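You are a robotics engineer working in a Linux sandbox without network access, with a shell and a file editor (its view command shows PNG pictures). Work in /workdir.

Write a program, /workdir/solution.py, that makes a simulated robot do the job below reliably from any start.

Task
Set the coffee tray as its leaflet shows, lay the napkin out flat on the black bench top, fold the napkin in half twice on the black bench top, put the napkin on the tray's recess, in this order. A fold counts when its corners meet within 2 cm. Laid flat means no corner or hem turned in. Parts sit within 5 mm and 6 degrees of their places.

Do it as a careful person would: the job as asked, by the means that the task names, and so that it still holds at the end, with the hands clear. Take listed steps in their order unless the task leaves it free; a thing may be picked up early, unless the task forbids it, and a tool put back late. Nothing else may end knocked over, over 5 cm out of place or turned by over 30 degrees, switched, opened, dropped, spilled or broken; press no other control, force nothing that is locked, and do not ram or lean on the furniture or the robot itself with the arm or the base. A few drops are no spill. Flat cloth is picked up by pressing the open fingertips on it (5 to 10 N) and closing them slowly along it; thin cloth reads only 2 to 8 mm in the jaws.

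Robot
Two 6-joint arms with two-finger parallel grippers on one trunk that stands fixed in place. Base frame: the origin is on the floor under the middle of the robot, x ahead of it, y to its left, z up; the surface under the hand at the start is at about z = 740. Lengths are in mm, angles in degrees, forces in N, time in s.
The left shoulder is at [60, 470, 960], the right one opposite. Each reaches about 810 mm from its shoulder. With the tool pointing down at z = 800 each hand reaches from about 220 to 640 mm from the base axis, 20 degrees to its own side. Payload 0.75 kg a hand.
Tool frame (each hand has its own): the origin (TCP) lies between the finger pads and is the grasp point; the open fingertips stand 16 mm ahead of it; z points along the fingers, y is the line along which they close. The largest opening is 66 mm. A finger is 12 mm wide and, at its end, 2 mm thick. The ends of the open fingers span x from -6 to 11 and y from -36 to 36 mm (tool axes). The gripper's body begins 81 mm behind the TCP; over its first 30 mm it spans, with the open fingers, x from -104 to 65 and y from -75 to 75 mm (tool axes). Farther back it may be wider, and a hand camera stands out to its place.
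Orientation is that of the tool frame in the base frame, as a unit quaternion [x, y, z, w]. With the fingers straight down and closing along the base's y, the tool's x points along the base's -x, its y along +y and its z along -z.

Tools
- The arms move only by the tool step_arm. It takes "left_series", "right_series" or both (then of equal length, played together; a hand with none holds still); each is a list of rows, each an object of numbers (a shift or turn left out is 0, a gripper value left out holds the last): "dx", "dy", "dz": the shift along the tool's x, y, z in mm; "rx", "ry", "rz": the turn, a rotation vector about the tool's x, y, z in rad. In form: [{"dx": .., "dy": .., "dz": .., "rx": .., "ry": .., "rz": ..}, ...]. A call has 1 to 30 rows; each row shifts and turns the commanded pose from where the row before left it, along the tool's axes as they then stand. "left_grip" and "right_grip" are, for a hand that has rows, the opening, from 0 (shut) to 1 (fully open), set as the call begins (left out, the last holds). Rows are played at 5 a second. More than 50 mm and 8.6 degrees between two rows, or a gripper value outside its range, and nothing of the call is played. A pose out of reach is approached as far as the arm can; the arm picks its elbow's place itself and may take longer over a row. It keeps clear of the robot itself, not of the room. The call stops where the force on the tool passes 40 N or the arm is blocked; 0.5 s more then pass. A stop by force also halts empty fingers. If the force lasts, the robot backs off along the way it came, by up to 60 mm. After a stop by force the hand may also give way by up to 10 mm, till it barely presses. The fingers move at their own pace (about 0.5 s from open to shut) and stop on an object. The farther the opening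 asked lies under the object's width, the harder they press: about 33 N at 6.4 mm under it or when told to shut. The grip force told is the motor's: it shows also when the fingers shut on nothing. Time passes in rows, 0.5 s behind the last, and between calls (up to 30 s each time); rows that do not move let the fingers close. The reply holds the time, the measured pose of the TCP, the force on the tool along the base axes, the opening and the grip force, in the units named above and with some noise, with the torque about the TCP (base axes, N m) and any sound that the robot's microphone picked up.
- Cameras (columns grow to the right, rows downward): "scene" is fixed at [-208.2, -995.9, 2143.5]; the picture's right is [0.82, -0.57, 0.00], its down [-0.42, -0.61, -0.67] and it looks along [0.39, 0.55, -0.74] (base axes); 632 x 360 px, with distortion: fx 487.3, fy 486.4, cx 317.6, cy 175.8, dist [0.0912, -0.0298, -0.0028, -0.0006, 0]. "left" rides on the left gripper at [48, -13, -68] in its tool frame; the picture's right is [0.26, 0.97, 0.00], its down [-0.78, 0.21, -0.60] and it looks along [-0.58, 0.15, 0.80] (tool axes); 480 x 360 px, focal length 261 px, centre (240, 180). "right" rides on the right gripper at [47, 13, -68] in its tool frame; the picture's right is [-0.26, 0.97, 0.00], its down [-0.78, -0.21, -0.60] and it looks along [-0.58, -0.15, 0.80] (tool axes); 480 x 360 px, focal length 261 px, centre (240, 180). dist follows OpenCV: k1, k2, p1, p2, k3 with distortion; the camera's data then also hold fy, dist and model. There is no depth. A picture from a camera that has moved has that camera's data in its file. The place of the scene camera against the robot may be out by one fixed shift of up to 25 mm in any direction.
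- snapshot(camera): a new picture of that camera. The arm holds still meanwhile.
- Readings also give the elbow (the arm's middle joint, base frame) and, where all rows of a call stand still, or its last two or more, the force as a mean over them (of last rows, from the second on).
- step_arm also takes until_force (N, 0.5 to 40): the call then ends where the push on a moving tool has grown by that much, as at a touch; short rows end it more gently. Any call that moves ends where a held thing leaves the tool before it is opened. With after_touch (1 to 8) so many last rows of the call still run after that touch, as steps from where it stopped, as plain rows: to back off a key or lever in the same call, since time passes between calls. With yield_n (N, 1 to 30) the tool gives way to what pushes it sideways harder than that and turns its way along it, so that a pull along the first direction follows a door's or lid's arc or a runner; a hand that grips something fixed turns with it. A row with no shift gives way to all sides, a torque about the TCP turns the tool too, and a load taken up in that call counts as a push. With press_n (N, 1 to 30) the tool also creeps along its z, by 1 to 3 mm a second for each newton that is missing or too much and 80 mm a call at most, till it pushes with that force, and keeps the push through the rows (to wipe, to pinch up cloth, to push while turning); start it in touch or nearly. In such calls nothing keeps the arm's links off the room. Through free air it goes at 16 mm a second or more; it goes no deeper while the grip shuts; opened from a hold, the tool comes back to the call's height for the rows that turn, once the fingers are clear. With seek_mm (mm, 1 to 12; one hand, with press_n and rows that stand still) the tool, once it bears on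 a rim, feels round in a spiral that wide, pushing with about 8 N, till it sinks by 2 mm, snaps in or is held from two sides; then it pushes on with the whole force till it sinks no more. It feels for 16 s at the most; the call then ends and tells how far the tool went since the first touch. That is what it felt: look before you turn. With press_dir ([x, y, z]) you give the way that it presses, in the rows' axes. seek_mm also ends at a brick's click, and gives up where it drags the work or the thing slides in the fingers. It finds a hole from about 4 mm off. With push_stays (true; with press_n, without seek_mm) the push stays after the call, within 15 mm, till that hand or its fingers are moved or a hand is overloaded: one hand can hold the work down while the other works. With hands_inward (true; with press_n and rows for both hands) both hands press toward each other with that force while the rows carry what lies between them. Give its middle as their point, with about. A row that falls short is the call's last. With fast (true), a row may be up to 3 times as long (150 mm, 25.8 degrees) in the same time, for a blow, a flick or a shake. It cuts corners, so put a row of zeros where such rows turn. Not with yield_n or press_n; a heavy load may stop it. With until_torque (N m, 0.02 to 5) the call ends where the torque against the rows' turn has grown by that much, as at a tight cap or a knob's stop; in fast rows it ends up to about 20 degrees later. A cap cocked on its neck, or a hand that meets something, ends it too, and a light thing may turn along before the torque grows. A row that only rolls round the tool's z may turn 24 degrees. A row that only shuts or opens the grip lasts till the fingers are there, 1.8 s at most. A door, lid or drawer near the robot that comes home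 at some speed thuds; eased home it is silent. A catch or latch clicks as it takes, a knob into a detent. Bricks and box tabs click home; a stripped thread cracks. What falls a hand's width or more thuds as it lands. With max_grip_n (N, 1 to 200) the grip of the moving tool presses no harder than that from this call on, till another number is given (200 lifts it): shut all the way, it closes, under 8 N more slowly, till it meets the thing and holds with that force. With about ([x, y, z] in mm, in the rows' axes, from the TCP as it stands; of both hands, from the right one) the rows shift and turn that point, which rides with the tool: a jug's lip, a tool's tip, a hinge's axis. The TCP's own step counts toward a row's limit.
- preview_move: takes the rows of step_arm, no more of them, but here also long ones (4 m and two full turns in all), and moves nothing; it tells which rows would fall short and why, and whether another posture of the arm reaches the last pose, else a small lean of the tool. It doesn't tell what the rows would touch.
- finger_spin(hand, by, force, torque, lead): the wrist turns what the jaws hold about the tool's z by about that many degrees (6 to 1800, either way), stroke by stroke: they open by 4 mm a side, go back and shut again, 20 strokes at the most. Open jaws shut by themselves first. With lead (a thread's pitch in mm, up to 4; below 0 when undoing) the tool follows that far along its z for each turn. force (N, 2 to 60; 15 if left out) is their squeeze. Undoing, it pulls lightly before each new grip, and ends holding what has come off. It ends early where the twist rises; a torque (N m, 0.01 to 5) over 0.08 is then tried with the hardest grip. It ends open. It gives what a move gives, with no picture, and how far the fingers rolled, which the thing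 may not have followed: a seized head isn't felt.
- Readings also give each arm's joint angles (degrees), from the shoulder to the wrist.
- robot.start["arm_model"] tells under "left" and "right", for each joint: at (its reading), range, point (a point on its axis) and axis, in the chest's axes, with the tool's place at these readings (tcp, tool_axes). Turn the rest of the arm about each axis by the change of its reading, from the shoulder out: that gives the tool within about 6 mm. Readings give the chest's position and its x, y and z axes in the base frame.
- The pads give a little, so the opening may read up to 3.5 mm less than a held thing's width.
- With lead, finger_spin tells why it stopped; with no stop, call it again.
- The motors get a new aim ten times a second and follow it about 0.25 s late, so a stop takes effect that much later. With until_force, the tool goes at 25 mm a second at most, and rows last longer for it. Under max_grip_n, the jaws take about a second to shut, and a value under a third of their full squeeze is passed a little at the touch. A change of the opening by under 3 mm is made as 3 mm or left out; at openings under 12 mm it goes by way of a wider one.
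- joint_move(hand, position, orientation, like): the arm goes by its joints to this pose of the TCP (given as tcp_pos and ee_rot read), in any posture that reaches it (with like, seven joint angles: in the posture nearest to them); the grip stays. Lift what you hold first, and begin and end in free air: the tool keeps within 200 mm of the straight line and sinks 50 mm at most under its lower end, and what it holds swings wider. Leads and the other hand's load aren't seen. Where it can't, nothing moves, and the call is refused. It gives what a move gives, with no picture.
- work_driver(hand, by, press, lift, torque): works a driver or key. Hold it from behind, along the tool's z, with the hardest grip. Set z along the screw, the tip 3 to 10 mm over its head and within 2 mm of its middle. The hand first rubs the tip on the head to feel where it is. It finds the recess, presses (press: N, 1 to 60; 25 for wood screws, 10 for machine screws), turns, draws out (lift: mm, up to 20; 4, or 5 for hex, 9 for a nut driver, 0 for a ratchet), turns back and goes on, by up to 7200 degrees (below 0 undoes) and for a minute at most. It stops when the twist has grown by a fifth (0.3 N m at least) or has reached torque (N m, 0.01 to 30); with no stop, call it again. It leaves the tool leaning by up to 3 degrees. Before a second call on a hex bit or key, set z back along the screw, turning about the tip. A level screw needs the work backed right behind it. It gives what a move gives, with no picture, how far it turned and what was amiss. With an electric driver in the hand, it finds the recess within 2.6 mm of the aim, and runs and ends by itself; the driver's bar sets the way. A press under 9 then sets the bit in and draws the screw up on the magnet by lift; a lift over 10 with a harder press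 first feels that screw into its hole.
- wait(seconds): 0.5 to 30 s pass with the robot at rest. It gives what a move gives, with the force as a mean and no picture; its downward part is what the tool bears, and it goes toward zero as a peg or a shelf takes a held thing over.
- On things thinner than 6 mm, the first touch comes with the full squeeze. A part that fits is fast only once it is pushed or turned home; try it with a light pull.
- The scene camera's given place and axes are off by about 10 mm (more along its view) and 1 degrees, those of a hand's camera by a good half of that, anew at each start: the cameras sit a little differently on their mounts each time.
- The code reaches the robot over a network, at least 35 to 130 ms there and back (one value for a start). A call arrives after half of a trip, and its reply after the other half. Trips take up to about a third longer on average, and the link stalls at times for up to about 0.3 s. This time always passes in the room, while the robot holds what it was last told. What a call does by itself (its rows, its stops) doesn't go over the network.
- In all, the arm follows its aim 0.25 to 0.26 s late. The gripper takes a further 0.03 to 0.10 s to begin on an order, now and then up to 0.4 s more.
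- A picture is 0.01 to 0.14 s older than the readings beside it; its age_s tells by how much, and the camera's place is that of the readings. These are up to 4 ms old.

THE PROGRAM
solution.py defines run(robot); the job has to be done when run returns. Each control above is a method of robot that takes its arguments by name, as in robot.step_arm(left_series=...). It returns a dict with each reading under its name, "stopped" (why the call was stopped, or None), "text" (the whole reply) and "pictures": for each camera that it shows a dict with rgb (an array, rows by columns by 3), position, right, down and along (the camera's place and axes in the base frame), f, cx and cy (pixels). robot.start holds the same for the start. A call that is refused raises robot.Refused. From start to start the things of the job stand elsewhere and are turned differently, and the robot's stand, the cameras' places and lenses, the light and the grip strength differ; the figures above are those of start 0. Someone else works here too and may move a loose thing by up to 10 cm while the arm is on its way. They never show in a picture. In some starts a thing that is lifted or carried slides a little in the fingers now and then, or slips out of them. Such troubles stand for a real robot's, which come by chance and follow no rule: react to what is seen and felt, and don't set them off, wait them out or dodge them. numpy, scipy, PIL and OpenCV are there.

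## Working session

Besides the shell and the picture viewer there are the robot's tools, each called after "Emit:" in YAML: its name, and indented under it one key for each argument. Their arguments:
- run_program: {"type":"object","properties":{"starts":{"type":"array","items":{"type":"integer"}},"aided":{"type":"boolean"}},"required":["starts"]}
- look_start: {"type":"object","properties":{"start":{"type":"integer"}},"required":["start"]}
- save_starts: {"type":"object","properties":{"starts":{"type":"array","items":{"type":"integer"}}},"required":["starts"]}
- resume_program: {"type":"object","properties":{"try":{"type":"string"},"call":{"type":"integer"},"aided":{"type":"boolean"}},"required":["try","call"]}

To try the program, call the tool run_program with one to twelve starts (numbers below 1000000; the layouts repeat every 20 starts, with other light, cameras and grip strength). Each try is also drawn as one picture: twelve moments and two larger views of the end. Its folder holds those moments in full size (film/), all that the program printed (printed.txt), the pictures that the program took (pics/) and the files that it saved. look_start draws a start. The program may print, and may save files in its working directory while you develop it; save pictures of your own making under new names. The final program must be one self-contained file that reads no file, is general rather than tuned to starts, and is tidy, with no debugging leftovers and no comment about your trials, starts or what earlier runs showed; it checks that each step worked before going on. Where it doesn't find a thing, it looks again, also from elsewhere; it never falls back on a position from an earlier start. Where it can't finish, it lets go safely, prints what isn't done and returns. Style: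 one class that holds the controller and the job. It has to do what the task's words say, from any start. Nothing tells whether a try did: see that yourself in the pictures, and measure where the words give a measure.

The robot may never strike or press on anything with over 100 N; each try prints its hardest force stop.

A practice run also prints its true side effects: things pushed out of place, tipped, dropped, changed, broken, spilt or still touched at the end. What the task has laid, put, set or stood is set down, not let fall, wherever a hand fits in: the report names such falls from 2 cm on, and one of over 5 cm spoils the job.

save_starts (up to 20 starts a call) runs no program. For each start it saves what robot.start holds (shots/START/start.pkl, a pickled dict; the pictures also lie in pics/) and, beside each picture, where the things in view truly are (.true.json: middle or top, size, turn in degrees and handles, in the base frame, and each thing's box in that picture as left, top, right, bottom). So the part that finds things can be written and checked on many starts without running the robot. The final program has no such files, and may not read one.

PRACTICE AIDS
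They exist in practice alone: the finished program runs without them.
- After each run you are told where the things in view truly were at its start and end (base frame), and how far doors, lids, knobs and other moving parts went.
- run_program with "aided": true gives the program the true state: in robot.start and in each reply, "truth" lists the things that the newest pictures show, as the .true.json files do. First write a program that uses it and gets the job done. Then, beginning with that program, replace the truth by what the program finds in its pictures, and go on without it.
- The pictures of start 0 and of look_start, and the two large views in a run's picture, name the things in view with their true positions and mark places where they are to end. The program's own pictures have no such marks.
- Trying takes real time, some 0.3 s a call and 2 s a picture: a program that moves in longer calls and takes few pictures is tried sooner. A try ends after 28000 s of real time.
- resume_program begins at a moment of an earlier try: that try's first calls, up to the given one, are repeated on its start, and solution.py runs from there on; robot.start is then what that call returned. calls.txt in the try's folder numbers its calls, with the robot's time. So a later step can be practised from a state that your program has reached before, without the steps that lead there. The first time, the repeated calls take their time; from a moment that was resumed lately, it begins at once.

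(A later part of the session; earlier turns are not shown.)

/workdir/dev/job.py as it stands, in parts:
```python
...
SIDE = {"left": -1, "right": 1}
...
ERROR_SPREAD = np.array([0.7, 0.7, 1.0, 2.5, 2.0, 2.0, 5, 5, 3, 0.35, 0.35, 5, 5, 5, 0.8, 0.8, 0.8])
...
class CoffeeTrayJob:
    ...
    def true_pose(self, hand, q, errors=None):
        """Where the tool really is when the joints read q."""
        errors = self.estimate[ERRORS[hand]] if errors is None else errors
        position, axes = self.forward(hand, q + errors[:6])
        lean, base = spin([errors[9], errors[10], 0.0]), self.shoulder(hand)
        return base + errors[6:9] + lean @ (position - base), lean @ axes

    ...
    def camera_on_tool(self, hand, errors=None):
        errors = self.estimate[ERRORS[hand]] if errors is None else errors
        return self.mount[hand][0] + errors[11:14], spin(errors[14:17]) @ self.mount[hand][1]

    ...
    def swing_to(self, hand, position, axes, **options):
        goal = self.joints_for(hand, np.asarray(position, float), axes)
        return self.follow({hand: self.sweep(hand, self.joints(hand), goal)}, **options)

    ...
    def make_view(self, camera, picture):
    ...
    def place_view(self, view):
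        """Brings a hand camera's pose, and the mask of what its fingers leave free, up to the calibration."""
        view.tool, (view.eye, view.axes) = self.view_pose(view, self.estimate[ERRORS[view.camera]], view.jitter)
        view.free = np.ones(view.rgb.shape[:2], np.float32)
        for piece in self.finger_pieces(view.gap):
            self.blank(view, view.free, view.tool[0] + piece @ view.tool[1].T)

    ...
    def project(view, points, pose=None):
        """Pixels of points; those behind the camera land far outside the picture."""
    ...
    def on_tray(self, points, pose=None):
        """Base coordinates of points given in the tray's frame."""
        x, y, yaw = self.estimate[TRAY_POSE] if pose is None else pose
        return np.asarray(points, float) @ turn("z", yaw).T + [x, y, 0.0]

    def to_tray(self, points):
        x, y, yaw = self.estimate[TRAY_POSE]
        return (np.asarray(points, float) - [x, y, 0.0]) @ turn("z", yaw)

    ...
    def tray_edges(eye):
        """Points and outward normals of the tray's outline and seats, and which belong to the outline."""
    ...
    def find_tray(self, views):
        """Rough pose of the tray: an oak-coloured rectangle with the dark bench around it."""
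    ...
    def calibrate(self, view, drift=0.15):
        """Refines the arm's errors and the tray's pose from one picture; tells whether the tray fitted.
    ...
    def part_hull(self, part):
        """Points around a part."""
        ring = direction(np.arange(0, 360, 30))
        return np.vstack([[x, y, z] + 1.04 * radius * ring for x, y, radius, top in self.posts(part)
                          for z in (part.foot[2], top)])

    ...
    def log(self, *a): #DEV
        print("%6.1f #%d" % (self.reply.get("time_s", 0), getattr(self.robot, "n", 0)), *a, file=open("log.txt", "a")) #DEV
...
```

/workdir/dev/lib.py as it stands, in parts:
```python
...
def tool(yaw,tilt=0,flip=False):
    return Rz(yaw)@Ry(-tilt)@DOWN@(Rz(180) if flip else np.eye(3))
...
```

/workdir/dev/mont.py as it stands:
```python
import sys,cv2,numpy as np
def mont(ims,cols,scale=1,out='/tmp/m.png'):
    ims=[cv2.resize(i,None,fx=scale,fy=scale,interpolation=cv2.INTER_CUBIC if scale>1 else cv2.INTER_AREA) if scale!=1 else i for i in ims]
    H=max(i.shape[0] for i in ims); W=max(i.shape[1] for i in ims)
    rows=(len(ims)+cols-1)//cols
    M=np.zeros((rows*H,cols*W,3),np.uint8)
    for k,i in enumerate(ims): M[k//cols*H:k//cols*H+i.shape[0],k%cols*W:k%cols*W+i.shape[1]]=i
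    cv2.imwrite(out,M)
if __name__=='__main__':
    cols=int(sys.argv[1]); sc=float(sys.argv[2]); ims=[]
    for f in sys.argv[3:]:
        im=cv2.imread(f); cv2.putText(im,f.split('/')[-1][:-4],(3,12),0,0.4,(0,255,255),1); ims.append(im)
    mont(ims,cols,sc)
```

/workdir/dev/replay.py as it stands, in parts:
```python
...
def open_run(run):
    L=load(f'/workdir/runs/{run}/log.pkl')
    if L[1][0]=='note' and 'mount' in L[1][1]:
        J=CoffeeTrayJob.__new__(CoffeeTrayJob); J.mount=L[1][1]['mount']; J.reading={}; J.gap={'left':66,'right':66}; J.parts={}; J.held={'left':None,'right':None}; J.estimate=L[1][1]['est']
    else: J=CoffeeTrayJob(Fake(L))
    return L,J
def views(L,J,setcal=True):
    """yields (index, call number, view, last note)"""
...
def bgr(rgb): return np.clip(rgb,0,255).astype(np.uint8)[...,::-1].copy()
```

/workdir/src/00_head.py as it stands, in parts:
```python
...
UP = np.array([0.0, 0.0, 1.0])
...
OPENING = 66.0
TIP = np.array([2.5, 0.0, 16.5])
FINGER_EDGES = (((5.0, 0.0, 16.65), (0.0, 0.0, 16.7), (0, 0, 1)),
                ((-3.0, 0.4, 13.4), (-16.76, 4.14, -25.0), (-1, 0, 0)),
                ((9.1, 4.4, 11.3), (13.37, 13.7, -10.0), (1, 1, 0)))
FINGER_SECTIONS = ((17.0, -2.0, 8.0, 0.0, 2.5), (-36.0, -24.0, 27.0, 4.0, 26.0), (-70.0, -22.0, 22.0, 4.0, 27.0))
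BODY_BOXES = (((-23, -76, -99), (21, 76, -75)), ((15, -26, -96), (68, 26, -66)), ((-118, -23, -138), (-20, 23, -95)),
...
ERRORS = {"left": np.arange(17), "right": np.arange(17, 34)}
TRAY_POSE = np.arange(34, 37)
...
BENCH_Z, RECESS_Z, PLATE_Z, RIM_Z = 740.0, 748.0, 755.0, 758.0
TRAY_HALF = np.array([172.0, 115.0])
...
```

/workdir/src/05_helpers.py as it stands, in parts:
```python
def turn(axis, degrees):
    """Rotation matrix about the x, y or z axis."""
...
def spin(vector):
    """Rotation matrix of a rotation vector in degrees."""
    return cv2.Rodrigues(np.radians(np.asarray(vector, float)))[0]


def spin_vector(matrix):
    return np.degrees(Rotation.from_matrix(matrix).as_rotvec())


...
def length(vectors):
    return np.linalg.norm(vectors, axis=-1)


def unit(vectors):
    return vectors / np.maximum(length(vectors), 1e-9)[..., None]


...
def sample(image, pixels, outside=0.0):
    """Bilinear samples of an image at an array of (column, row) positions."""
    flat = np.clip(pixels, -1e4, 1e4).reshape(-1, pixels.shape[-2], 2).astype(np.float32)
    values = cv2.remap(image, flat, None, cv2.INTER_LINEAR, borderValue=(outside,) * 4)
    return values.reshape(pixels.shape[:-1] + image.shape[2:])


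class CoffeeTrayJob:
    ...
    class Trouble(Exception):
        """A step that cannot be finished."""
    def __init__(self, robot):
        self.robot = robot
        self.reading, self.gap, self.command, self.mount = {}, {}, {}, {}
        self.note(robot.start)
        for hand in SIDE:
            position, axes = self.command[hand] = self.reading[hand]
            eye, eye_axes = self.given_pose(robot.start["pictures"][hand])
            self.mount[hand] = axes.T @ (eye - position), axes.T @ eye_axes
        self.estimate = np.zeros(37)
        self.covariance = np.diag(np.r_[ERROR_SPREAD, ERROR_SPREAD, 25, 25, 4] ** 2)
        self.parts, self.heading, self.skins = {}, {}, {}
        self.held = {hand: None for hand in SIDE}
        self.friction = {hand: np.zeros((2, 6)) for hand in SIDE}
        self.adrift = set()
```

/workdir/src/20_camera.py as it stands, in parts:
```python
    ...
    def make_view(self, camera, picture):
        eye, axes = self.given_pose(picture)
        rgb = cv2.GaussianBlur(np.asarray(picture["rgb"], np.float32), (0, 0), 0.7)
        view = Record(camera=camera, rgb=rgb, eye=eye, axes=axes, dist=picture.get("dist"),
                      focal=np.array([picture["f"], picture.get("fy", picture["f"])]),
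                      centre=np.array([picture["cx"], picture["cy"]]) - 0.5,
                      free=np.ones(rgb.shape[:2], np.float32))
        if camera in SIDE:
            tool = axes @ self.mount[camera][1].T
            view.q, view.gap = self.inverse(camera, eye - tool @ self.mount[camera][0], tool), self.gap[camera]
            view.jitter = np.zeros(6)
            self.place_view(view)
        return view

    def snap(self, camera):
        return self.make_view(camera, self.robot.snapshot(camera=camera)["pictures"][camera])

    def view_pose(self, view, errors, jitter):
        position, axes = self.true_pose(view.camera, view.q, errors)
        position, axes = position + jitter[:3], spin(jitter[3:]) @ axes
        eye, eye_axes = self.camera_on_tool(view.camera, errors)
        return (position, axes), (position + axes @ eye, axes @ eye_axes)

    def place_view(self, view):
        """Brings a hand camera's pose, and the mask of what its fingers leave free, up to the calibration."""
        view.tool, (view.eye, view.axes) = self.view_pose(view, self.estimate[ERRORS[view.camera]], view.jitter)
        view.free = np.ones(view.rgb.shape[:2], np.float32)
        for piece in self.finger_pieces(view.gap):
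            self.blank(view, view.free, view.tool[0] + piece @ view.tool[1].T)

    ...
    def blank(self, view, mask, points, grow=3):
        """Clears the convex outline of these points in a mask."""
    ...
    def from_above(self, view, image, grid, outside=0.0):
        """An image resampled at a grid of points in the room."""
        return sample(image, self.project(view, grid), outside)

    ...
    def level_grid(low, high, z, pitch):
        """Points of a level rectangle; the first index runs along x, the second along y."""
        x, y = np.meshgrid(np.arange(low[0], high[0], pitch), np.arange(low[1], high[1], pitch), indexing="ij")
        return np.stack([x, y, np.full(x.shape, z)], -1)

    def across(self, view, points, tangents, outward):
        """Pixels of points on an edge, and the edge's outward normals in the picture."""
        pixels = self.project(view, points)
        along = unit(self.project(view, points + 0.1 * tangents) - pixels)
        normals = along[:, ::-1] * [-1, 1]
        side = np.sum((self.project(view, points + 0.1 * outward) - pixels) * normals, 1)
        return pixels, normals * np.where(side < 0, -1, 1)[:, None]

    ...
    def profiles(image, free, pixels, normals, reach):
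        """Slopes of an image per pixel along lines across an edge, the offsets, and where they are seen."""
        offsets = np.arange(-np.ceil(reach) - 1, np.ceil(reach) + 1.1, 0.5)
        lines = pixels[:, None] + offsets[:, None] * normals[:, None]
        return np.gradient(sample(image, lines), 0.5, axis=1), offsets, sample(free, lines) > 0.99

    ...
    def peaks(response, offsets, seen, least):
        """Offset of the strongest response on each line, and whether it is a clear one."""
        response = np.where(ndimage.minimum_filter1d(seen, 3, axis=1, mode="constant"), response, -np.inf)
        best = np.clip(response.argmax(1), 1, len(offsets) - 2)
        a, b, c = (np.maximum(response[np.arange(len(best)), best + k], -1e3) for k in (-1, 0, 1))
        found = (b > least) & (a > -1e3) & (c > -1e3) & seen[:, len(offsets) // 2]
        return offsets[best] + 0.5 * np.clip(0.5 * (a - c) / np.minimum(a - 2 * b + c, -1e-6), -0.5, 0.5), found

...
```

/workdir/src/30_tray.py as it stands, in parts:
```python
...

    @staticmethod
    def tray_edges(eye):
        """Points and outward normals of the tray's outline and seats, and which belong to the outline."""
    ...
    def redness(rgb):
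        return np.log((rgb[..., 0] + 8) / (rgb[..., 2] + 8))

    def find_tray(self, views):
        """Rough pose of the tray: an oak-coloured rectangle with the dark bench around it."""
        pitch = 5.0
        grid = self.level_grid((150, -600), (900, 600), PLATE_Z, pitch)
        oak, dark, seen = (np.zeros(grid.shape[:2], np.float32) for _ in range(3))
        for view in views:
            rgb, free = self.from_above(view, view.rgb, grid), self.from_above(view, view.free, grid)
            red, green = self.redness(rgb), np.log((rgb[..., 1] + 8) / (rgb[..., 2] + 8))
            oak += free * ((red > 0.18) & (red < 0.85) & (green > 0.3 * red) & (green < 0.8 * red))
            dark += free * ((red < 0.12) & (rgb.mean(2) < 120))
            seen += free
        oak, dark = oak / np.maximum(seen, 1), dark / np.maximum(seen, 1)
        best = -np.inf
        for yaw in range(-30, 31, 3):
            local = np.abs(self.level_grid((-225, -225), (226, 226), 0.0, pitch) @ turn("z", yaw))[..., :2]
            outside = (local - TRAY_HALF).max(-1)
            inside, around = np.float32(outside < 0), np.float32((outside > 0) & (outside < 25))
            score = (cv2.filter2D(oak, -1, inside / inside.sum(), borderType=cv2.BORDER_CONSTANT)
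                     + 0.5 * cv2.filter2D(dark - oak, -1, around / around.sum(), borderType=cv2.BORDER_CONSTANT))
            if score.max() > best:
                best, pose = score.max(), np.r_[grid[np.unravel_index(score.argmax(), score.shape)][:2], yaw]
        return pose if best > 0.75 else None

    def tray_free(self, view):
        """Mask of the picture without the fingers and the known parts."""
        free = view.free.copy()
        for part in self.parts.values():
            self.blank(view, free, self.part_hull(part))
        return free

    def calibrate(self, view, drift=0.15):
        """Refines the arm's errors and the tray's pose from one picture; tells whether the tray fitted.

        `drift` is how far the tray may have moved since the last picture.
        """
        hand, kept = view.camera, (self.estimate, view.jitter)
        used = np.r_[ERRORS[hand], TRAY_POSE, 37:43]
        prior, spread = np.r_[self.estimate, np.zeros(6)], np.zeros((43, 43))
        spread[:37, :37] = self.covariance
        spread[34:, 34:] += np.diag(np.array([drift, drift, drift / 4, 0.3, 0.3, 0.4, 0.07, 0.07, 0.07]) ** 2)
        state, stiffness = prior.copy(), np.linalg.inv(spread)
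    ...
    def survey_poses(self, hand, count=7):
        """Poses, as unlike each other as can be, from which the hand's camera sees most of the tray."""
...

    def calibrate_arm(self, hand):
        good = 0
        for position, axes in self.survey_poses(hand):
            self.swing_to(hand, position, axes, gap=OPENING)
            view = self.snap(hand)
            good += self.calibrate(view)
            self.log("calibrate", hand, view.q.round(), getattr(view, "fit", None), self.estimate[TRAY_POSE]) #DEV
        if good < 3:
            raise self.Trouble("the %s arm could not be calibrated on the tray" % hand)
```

View /tmp/m.png

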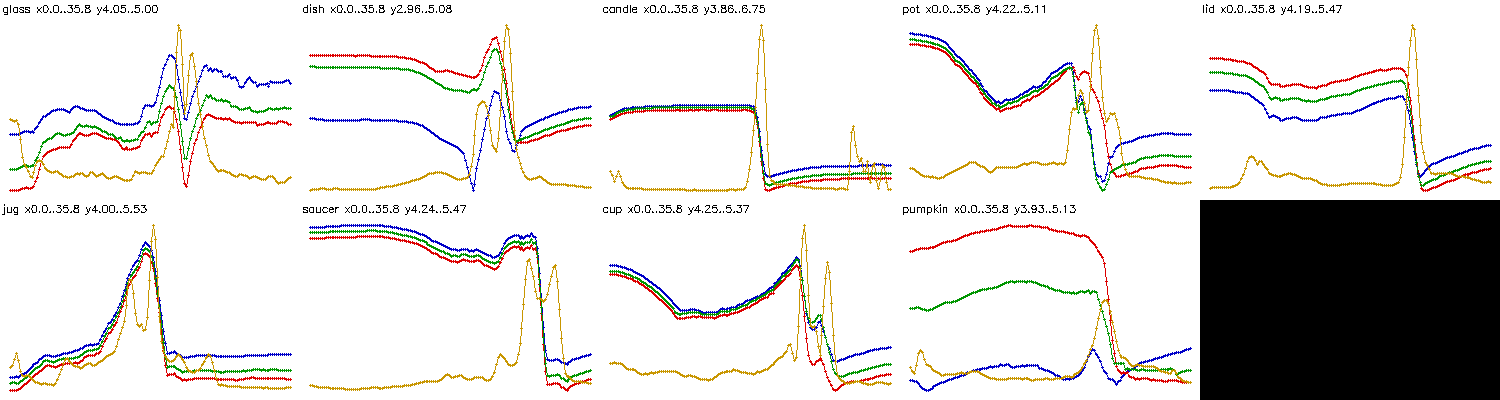

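```bash
cd /workdir; grep calib runs/027_start18/log.txt; grep calib runs/027_start13/log.txt; cat > /tmp/t.py <<'E'
import sys; sys.path.insert(0,'/workdir/dev')
from replay import *
L,J=open_run('027_start18'); ims=[]
for i,n,v,note in views(L,J,False):
    if n<22 and v.camera=='right': ims.append(bgr(v.raw)[::-1,::-1].copy())
mont(ims,4,.7)
E
python3 /tmp/t.py
```

```text
   8.7 #7 calibrate right [ 40.  -1. 115.  -0.  65.   6.] (285, 299, 8) [ 453.63 -178.56   -1.86]
  16.6 #10 calibrate right [  77.   13.  114.  -58.   57. -156.] (215, 232, 3) [ 453.42 -182.09   -2.68]
  20.9 #12 calibrate right [  19.   35.   60.   -1.   84. -139.] (38, 289, 14) [ 453.42 -182.09   -2.68]
  29.2 #15 calibrate right [ 37.  52.  33.   8. 106. 129.] (44, 108, 8) [ 453.42 -182.09   -2.68]
  33.0 #17 calibrate right [-14.   4. 124.  36.  54. 164.] (199, 244, 81) [ 453.42 -182.09   -2.68]
  43.7 #20 calibrate right [  -4.  -14.  145.   37.   30. -159.] (182, 224, 58) [ 456.23 -177.04   -0.69]
  49.7 #22 calibrate right [ 74. -20. 142. -32.  40. 152.] (135, 167, 17) [ 456.39 -174.54   -0.31]
  10.1 #7 calibrate right [54. 41. 51. -0. 88.  4.] (236, 242, 3) [461.25  26.07  -2.1 ]
  14.7 #9 calibrate right [ 72.  36.  68. -28.  63. 159.] (197, 205, 3) [458.51  27.68  -0.33]
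  17.5 #11 calibrate right [38. 30. 88. 51. 39. 83.] (245, 246, 3) [458.36  28.9   -0.1 ]
  20.2 #13 calibrate right [ 70.  16. 112. -57.  16. 164.] (276, 303, 3) [458.83  29.8    0.12]
  29.0 #16 calibrate right [  63.   21.  103.  -59.   38. -105.] (173, 178, 7) [459.15  29.62  -0.02]
  32.0 #18 calibrate right [  24.   44.   59.   28.   63. -157.] (285, 334, 13) [458.78  29.82   0.19]
  38.0 #20 calibrate right [ 42.  -3. 138.  76.  29. -13.] (276, 334, 6) [458.84  29.79   0.18]
```

View /tmp/m.png

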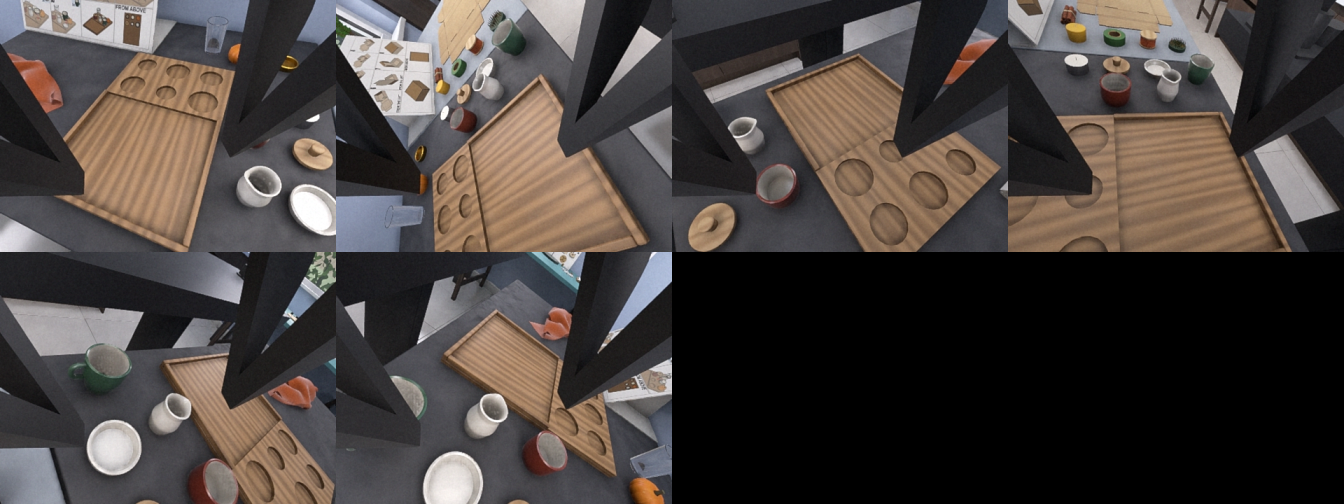

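```bash
cd /workdir; cat > /tmp/t.py <<'E'
import sys; sys.path.insert(0,'/workdir/dev')
from replay import *
L,J=open_run('027_start18'); ims=[]; first=True
V=[v for i,n,v,note in views(L,J,False) if n<23]
J.estimate[34:]=J.find_tray([J.make_view(h,L[0][2]['pictures'][h]) for h in SIDE]+V[:1]); print(J.estimate[34:])
for v in V[1:]:
    J.place_view(v); im=bgr(v.raw)
    def draw(col):
        for p in J.project(v,J.on_tray(J.tray_edges(J.to_tray(v.eye))[0])): cv2.circle(im,tuple(int(x) for x in np.clip(p,-999,999).round()),1,col,-1)
    draw((0,0,255)); ok=J.calibrate(v); draw((0,255,0)); print(ok,getattr(v,'fit',None),(J.estimate[17:34]/ERROR_SPREAD).round(1),J.estimate[34:]); ims.append(im)
print(np.sqrt(np.diag(J.covariance))[17:])
mont(ims[:4],4,.8)
E
python3 /tmp/t.py | sed 's/  */ /g'
```

```text
[ 410. -215. 0.]
True (285, 299, 8) [ 0.1 0.1 0.5 0.5 -0.5 -0.1 -0.3 -0.3 -0.4 0. 0.1 -0.6 -0.7 -0.1 0.1 -0.5 -0.1] [ 453.63 -178.56 -1.86]
True (215, 232, 3) [ 0.1 0.1 0.5 0.5 -0.2 0.2 -0.3 -0.3 -0.2 0.2 0.1 -0.6 -0.7 0.1 -0. -1.4 0.2] [ 453.42 -182.09 -2.68]
False (38, 289, 14) [ 0.1 0.1 0.5 0.5 -0.2 0.2 -0.3 -0.3 -0.2 0.2 0.1 -0.6 -0.7 0.1 -0. -1.4 0.2] [ 453.42 -182.09 -2.68]
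False (44, 108, 8) [ 0.1 0.1 0.5 0.5 -0.2 0.2 -0.3 -0.3 -0.2 0.2 0.1 -0.6 -0.7 0.1 -0. -1.4 0.2] [ 453.42 -182.09 -2.68]
False (199, 244, 81) [ 0.1 0.1 0.5 0.5 -0.2 0.2 -0.3 -0.3 -0.2 0.2 0.1 -0.6 -0.7 0.1 -0. -1.4 0.2] [ 453.42 -182.09 -2.68]
True (182, 224, 58) [-0.1 -1.6 0.3 0.5 -0.1 -0.7 -0.4 -0.3 -1.8 -1.2 1. -1.1 -0.9 0.1 0.1 -0.4 -0.3] [ 456.23 -177.04 -0.69]
True (135, 167, 17) [ 0.2 -1.2 0.1 0.4 -0.2 -0.7 -0.4 -0.3 -1.6 -0.6 0.8 -1.1 -1. 0.3 0. -0.3 -0.6] [ 456.39 -174.54 -0.31]
[0.67 0.18 0.16 0.06 0.1 0.36 4.9 4.91 0.78 0.11 0.1 0.27 0.41 0.53 0.06 0.07 0.35 5.92 6.64 0.67]
```

View /tmp/m.png

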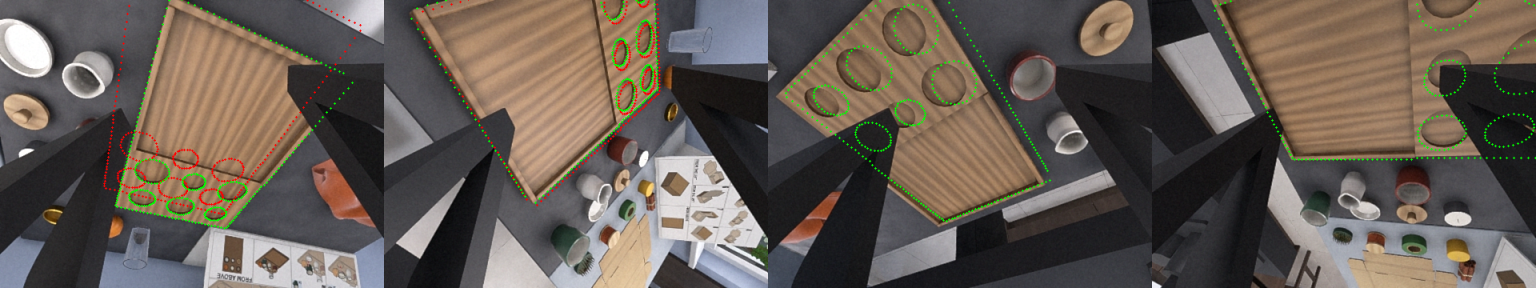

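```bash
cd /workdir; cp -r src /tmp/src_old; python3 - <<'E'
s=open('src/30_tray.py').read()
a=s.index('    def find_tray'); b=s.index('    @staticmethod\n    def finger_pieces')
s=s[:a]+'''    def find_tray(self, views):
        """Rough pose of the tray: an oak-coloured rectangle with the dark bench around it."""
        pitch = 5.0
        grid = self.level_grid((150, -600), (900, 600), PLATE_Z, pitch)
        oak, dark, seen = (np.zeros(grid.shape[:2], np.float32) for _ in range(3))
        for view in views:
            rgb, free = self.from_above(view, view.rgb, grid), self.from_above(view, self.tray_free(view), grid)
            red, green = self.redness(rgb), np.log((rgb[..., 1] + 8) / (rgb[..., 2] + 8))
            oak += free * ((red > 0.18) & (red < 0.85) & (green > 0.3 * red) & (green < 0.8 * red))
            dark += free * ((red < 0.12) & (rgb.mean(2) < 120))
            seen += free
        within, without = (1.6 * oak - 0.6 * seen) / np.maximum(seen, 1), (dark - oak) / np.maximum(seen, 1)
        best = -np.inf
        for yaw in range(-30, 31, 2):
            local = np.abs(self.level_grid((-225, -225), (226, 226), 0.0, pitch) @ turn("z", yaw))[..., :2]
            outside = (local - TRAY_HALF).max(-1)
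            inside, around = np.float32(outside < 0), np.float32((outside > 0) & (outside < 25))
            score = (cv2.filter2D(within, -1, inside / inside.sum(), borderType=cv2.BORDER_CONSTANT)
                     + 0.4 * cv2.filter2D(without, -1, around / around.sum(), borderType=cv2.BORDER_CONSTANT))
            if score.max() > best:
                best, pose = score.max(), np.r_[grid[np.unravel_index(score.argmax(), score.shape)][:2], yaw]
        self.tray_score = best #DEV
        return pose if best > 0.35 else None

    def tray_free(self, view):
        """Mask of the picture without the fingers and the known parts."""
        free = view.free.copy()
        for part in self.parts.values():
            self.blank(view, free, self.part_hull(part))
        return free

    @staticmethod
    def moved(pose, change):
        """A camera's pose in the tray's frame after a turn about the tray's middle and a shift."""
        rotation = spin(change[3:])
        return rotation @ (pose[0] - PLATE_Z * UP) + PLATE_Z * UP + change[:3], rotation @ pose[1]

    def camera_over_tray(self, hand, q, errors, tray):
        eye, axes = self.camera_pose(hand, q, errors)
        back = turn("z", -tray[2])
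        return back @ (eye - [tray[0], tray[1], 0.0]), back @ axes

    def sight_tray(self, view, tray, doubt):
        """The camera's pose over the tray as the edges in its picture tell it, or None if these do not fit.

        The search begins with the tray at the pose `tray` and reaches `doubt` pixels.
        """
        start = self.camera_over_tray(view.camera, view.q, self.estimate[ERRORS[view.camera]], tray)
        image = np.dstack([view.rgb[..., 2] - view.rgb[..., 0], view.rgb.mean(2)])
        free, change = self.tray_free(view), np.zeros(6)
        stiffness = np.diag(1 / (doubt * np.array([1.5, 1.5, 1.0, 0.2, 0.2, 0.4])) ** 2)
        for reach in np.maximum(doubt * np.array([1, 1, 0.6, 0.35, 0.2, 0.1, 0, 0]), 2.5):
            pose = self.moved(start, change)
            points, outward, outline = self.tray_edges(pose[0])
            pixels, normals = self.across(view, points, np.cross(outward, UP), outward, pose)
            slope, offsets, seen = self.profiles(image, free, pixels, normals, reach)
            miss, found = self.peaks(np.where(outline[:, None], slope[..., 0], slope[..., 1]), offsets, seen, 3.0)
            found &= outline | (reach < 7)
            moved = [self.project(view, points, self.moved(start, change + 0.01 * e)) for e in np.eye(6)]
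            rows = (np.sum((np.array(moved) - pixels) * normals, 2).T / 0.01)[found]
            noise = np.where(points[found, 2] == BENCH_Z, 1.5, 0.6) * max(1.0, reach / 3)
            step, information, left = self.robust_fit(rows, miss[found], noise, stiffness, -change)
            change += step
        fits, shown = np.sum(np.abs(left) < 0.9), np.sum(sample(free, pixels) > 0.99)
        view.fit = int(fits), int(shown), change.round(1) #DEV
        if fits < max(25, 0.6 * shown):
            return None
        play = np.diag(np.array([0.4, 0.4, 0.4, 0.08, 0.08, 0.08]) ** 2)
        weight = np.linalg.cholesky(np.linalg.inv(np.linalg.inv(information - 0.99 * stiffness) + play)).T
        return Record(hand=view.camera, q=view.q, pose=self.moved(start, change), weight=weight, tray=np.array(tray))

    @staticmethod
    def robust_fit(rows, wanted, noise, stiffness, prior):
        """Solves rows @ step = wanted against outliers; gives the step, its information and what is left over."""
        step = np.zeros(len(prior))
        for _ in range(6):
            weight = 1 / (noise ** 2 + 2 * (wanted - rows @ step) ** 2)
            information = stiffness + rows.T * weight @ rows
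            step = np.linalg.solve(information, stiffness @ prior + rows.T * weight @ wanted)
        return step, information, wanted - rows @ step

    def sighting_miss(self, sighting, values):
        """By how many of its own errors a sighting differs from the arm's errors and tray pose in `values`."""
        eye, axes = self.camera_over_tray(sighting.hand, sighting.q, values[:17], values[17:])
        rotation = spin_vector(axes @ sighting.pose[1].T)
        return sighting.weight @ np.r_[eye - self.moved(sighting.pose, np.r_[0, 0, 0, rotation])[0], rotation]

    def adjust(self):
        """Fits both arms' errors to all sightings of the tray, which may have been moved now and then."""
        count = len(self.sightings)
        state = np.concatenate([self.estimate[:34]] + [sighting.tray for sighting in self.sightings])
        prior = np.diag(np.r_[1 / ERROR_SPREAD ** 2, 1 / ERROR_SPREAD ** 2, np.full(3 * count, 1e-6)])
        for stage in range(5):
            matrix, pull = prior.copy(), -prior[:, :34] @ state[:34]
            for k, sighting in enumerate(self.sightings):
                tray = 34 + 3 * k + np.arange(3)
                used = np.r_[ERRORS[sighting.hand], tray]
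                miss = self.sighting_miss(sighting, state[used])
                if stage == 0 or k > count - 8:
                    sighting.rows = np.array([self.sighting_miss(sighting, state[used] + 0.01 * e) - miss
                                              for e in np.eye(20)]).T / 0.01
                trust = 1 / (1 + (stage > 1) * miss @ miss / 15)
                matrix[np.ix_(used, used)] += trust * sighting.rows.T @ sighting.rows
                pull[used] -= trust * sighting.rows.T @ miss
                sighting.miss = miss @ miss #DEV
                if k:
                    tie = np.hstack([np.eye(3), -np.eye(3)]) / (sighting.drift * np.array([[1], [1], [0.25]]))
                    matrix[np.ix_(np.r_[tray, tray - 3], np.r_[tray, tray - 3])] += tie.T @ tie
                    pull[np.r_[tray, tray - 3]] -= tie.T @ tie @ state[np.r_[tray, tray - 3]]
            state += np.linalg.solve(matrix, pull)
        for sighting, tray in zip(self.sightings, state[34:].reshape(-1, 3)):
            sighting.tray = tray
        self.estimate = np.r_[state[:34], state[-3:]]
        self.covariance = np.linalg.inv(matrix)[:34, :34] #DEV

    def calibrate(self, view, drift=0.1, search=False):
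        """Refines the arm's errors and the tray's pose from one picture; tells whether the tray was seen in it.

        `drift` is how far the tray may have been nudged since the last picture; with `search` it may be anywhere.
        """
        tray = self.find_tray([view]) if search else self.estimate[TRAY_POSE]
        sighting = None if tray is None else self.sight_tray(view, tray, 18.0 if search else 6.0)
        if sighting is None:
            return False
        sighting.drift = drift
        self.sightings.append(sighting)
        self.adjust()
        if length(self.sighting_miss(sighting, self.estimate[np.r_[ERRORS[view.camera], TRAY_POSE]])) > 8:
            sighting.drift = 100.0
            self.adjust()
        self.place_view(view)
        return True

'''+s[b:]
a=s.index('    def calibrate_arm')
s=s[:a]+'''    def calibrate_arm(self, hand):
        good = 0
        for position, axes in self.survey_poses(hand):
            self.swing_to(hand, position, axes, gap=OPENING, rest=3)
            view = self.snap(hand)
            good += self.calibrate(view, search=True)
            self.log("calibrate", hand, view.q.round(), getattr(view, "fit", None), self.estimate[TRAY_POSE], [round(s.miss) for s in self.sightings]) #DEV
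        if good < 4:
            raise self.Trouble("the %s arm could not be calibrated on the tray" % hand)
'''
open('src/30_tray.py','w').write(s)
s=open('src/20_camera.py').read()
s=s.replace("            view.jitter = np.zeros(6)\n","")
a=s.index('    def view_pose'); b=s.index('        view.free = np.ones(view.rgb.shape[:2], np.float32)\n        for piece')
s=s[:a]+'''    def camera_pose(self, hand, q, errors):
        position, axes = self.true_pose(hand, q, errors)
        eye, eye_axes = self.camera_on_tool(hand, errors)
        return position + axes @ eye, axes @ eye_axes

    def place_view(self, view):
        """Brings a hand camera's pose, and the mask of what its fingers leave free, up to the calibration."""
        view.tool = self.true_pose(view.camera, view.q)
        view.eye, view.axes = self.camera_pose(view.camera, view.q, self.estimate[ERRORS[view.camera]])
'''+s[b:]
s=s.replace("def across(self, view, points, tangents, outward):","def across(self, view, points, tangents, outward, pose):")
s=s.replace("pixels = self.project(view, points)\n        along = unit(self.project(view, points + 0.1 * tangents) - pixels)","pixels = self.project(view, points, pose)\n        along = unit(self.project(view, points + 0.1 * tangents, pose) - pixels)")
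s=s.replace("self.project(view, points + 0.1 * outward)","self.project(view, points + 0.1 * outward, pose)")
open('src/20_camera.py','w').write(s)
s=open('src/00_head.py').read()
a=s.index('FINGER_EDGES'); b=s.index('FINGER_SECTIONS'); s=s[:a]+s[b:]
open('src/00_head.py','w').write(s)
s=open('src/05_helpers.py').read()
s=s.replace("        self.covariance = np.diag(np.r_[ERROR_SPREAD, ERROR_SPREAD, 25, 25, 4] ** 2)\n","        self.sightings = []\n        self.covariance = np.eye(34) #DEV\n")
open('src/05_helpers.py','w').write(s)
E
python3 dev/build.py; cat > /tmp/t.py <<'E'
import sys,time; sys.path.insert(0,'/workdir/dev')
from replay import *
def cal(run,nmax,verbose=True,pick=None):
    L,J=open_run(run); V=[v for i,n,v,note in views(L,J,False) if n<=nmax]
    S=[J.make_view(h,L[0][2]['pictures'][h]) for h in SIDE]
    p=J.find_tray(S+V[:1]); 
    if verbose: print(run,'start',p,round(J.tray_score,2))
    J.estimate[34:]=p; out=[]
    V=[v for v in V if v.camera in SIDE]
    for v in (V if pick is None else [V[k] for k in pick]):
        J.place_view(v); t=time.time(); ok=J.calibrate(v,search=True); out.append('%s%s/%.2f'%('' if ok else 'X',getattr(v,'fit',(0,0))[:2],J.tray_score))
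    if verbose: print(' '.join(out)); print([round(s.miss) for s in J.sightings],[s.drift for s in J.sightings if s.drift>1],J.estimate[34:],(J.estimate[17:34]/ERROR_SPREAD).round(1),round(time.time()-t,2))
    return J
if __name__=='__main__':
    for run,n in(('027_start18',22),('027_start2',21),('027_start13',20),('024_start7',26)):
        J=cal(run,n)
E
python3 /tmp/t.py | sed 's/  */ /g; s/, /,/g'
```

```text
027_start18 start [ 415. -215. 0.] 0.79
(286,306)/1.10 (216,228)/1.02 (248,277)/1.04 X(67,142)/0.79 (202,244)/0.84 (168,218)/1.00 (174,195)/0.93
[1,1,1,1,1,2] [] [ 462.74 -169.91 0.23] [ 0. -0.5 -0.6 0.4 -0.1 -1.1 -0. 0. -0.1 0. 1.5 -1.7 -1.5 1.2 0. -0.2 -0.3] 0.21
027_start2 start [ 445. -155. 0.] 0.49
(241,246)/0.97 (236,242)/1.01 (298,321)/1.22 (217,270)/0.89 (197,236)/0.70 (234,236)/1.03 (230,243)/1.01
[3,2,6,3,3,21,3] [] [ 458.39 -177. -0.21] [ 0. 0.3 -0.3 -0.7 0.9 -0.3 0. -0. 0.3 -0.3 -0.1 -1.3 -1.3 1.5 -0.1 -0.2 -0. ] 0.22
027_start13 start [470. 35. 0.] 0.97
(230,237)/0.94 (192,201)/0.87 (244,248)/1.00 (278,300)/1.16 (173,178)/0.80 (291,334)/1.18 (296,334)/1.18
[4,2,18,0,6,4,7] [] [459.39 29.05 0.16] [ 0. 0.5 -0.5 0.2 0.3 -1.7 0. -0. 0.4 -0.3 -0.2 0.5 -0.1 0.4 0.7 -0.5 -0.7] 0.22
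024_start7 start [ 475. -185. 10.] 1.02
(258,276)/0.88 (227,243)/0.87 (279,307)/0.92 (248,258)/0.94 (216,258)/0.81 (254,255)/0.87 (225,229)/0.85 (210,249)/0.57 X(0,0)/0.33
[1,0,1,0,1,1,0,1] [] [ 462.45 -172.21 0.05] [ 1.1 0. 0. -1.4 -0.2 -1.6 -0.1 0.7 0. 0. 0.2 1.1 0.6 -0.7 0.4 0.3 -0.7] 0.12
```

```bash
cd /workdir; cp /tmp/t.py dev/calt.py; cat > /tmp/t.py <<'E'
import sys; sys.path.insert(0,'/workdir/dev')
from calt import *
FE=np.array((((5.0, 0.0, 16.65), (0.0, 0.0, 16.7)),((-3.0, 0.4, 13.4), (-16.76, 4.14, -25.0)),((9.1, 4.4, 11.3), (13.37, 13.7, -10.0))))
ims=[]
for run,n,h in(('027_start18',22,'right'),('027_start2',21,'right'),('027_start13',20,'right'),('024_start7',26,'left'),('024_start7',26,'right')):
    J=cal(run,n,False); L,_=open_run(run); V=[v for i,k,v,note in views(L,J,False) if k<=n and v.camera==h]; v=V[0]
    print(run,h,np.sqrt(np.diag(J.covariance))[ERRORS[h]].round(1))
    for side in(-1,1):
        c=J.project(v,v.tool[0]+v.tool[1]@[2.5,side*33,12]).round().astype(int)
        mean=np.mean([bgr(w.raw) for w in V],0)
        im=cv2.resize(np.clip(mean[c[1]-30:c[1]+30,c[0]-30:c[0]+30]*1.8,0,255).astype(np.uint8),None,fx=4,fy=4,interpolation=cv2.INTER_CUBIC)
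        for a,b in FE:
            P=J.project(v,v.tool[0]+((np.linspace(a,b,8)+[0,v.gap/2,0])*[1,side,1])@v.tool[1].T)
            for p in P: cv2.circle(im,tuple(int(x) for x in ((p-c+30+.5)*4).round()),1,(0,255,0),-1)
        ims.append(im)
mont(ims,5)
E
python3 /tmp/t.py
```

```text
027_start18 right [0.7 0.1 0.1 0.  0.1 0.7 5.  5.  0.9 0.1 0.1 0.3 0.7 0.8 0.  0.1 0.7]
027_start2 right [0.7 0.2 0.1 0.  0.1 0.7 5.  5.  1.1 0.1 0.1 0.3 0.7 0.9 0.1 0.1 0.7]
027_start13 right [0.7 0.2 0.1 0.  0.  0.7 5.  5.  1.  0.1 0.1 0.4 0.8 0.8 0.1 0.1 0.7]
024_start7 left [0.4 0.4 0.6 0.1 0.5 0.8 4.4 3.7 2.6 0.3 0.3 0.8 0.9 2.  0.1 0.1 0.7]
024_start7 right [0.4 0.3 0.4 0.1 0.3 0.8 4.4 3.7 2.  0.2 0.2 0.6 0.9 1.2 0.1 0.1 0.7]
```

View /tmp/m.png

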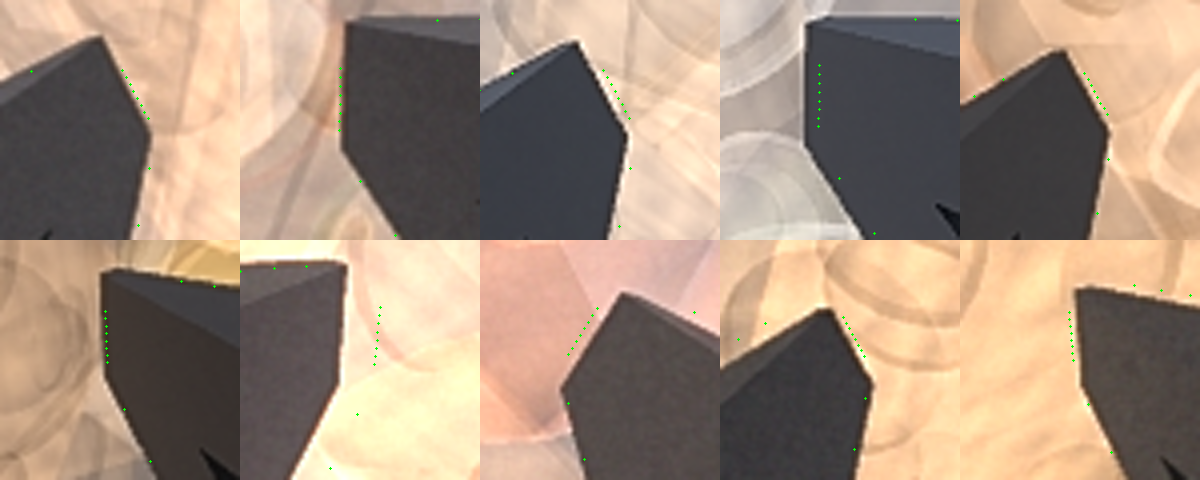

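```bash
cd /workdir; cat > /tmp/t.py <<'E'
import sys; sys.path.insert(0,'/workdir/dev')
from calt import *
ims=[]
for run,n,ks in(('027_start18',22,(15,27,29)),('027_start13',20,(11,25,27))):
    J=cal(run,n,False); L,_=open_run(run); V=[v for i,k,v,note in views(L,J,False) if v.camera=='right']
    for v in [min(V,key=lambda v:abs(v.n-k)) for k in ks]:
        J.place_view(v); im=bgr(v.raw)
        def line(a,b,col):
            for p in J.project(v,J.on_tray(np.linspace(a,b,int(length(np.subtract(a,b))/10)+1))): cv2.circle(im,tuple(int(x) for x in np.clip(p,-999,999).round()),1,col,-1)
        line([200,-320,740],[200,-600,740],(0,0,255)); line([200,-320,740],[200+100,-320,740+196],(0,0,255)); line([-210,-295,740],[380,-295,740],(0,255,0)); line([380,-295,740],[380,300,740],(0,255,0))
        ims.append(im[::-1,::-1].copy())
mont(ims,3,.9)
E
python3 /tmp/t.py
```

```text
(no output)
```

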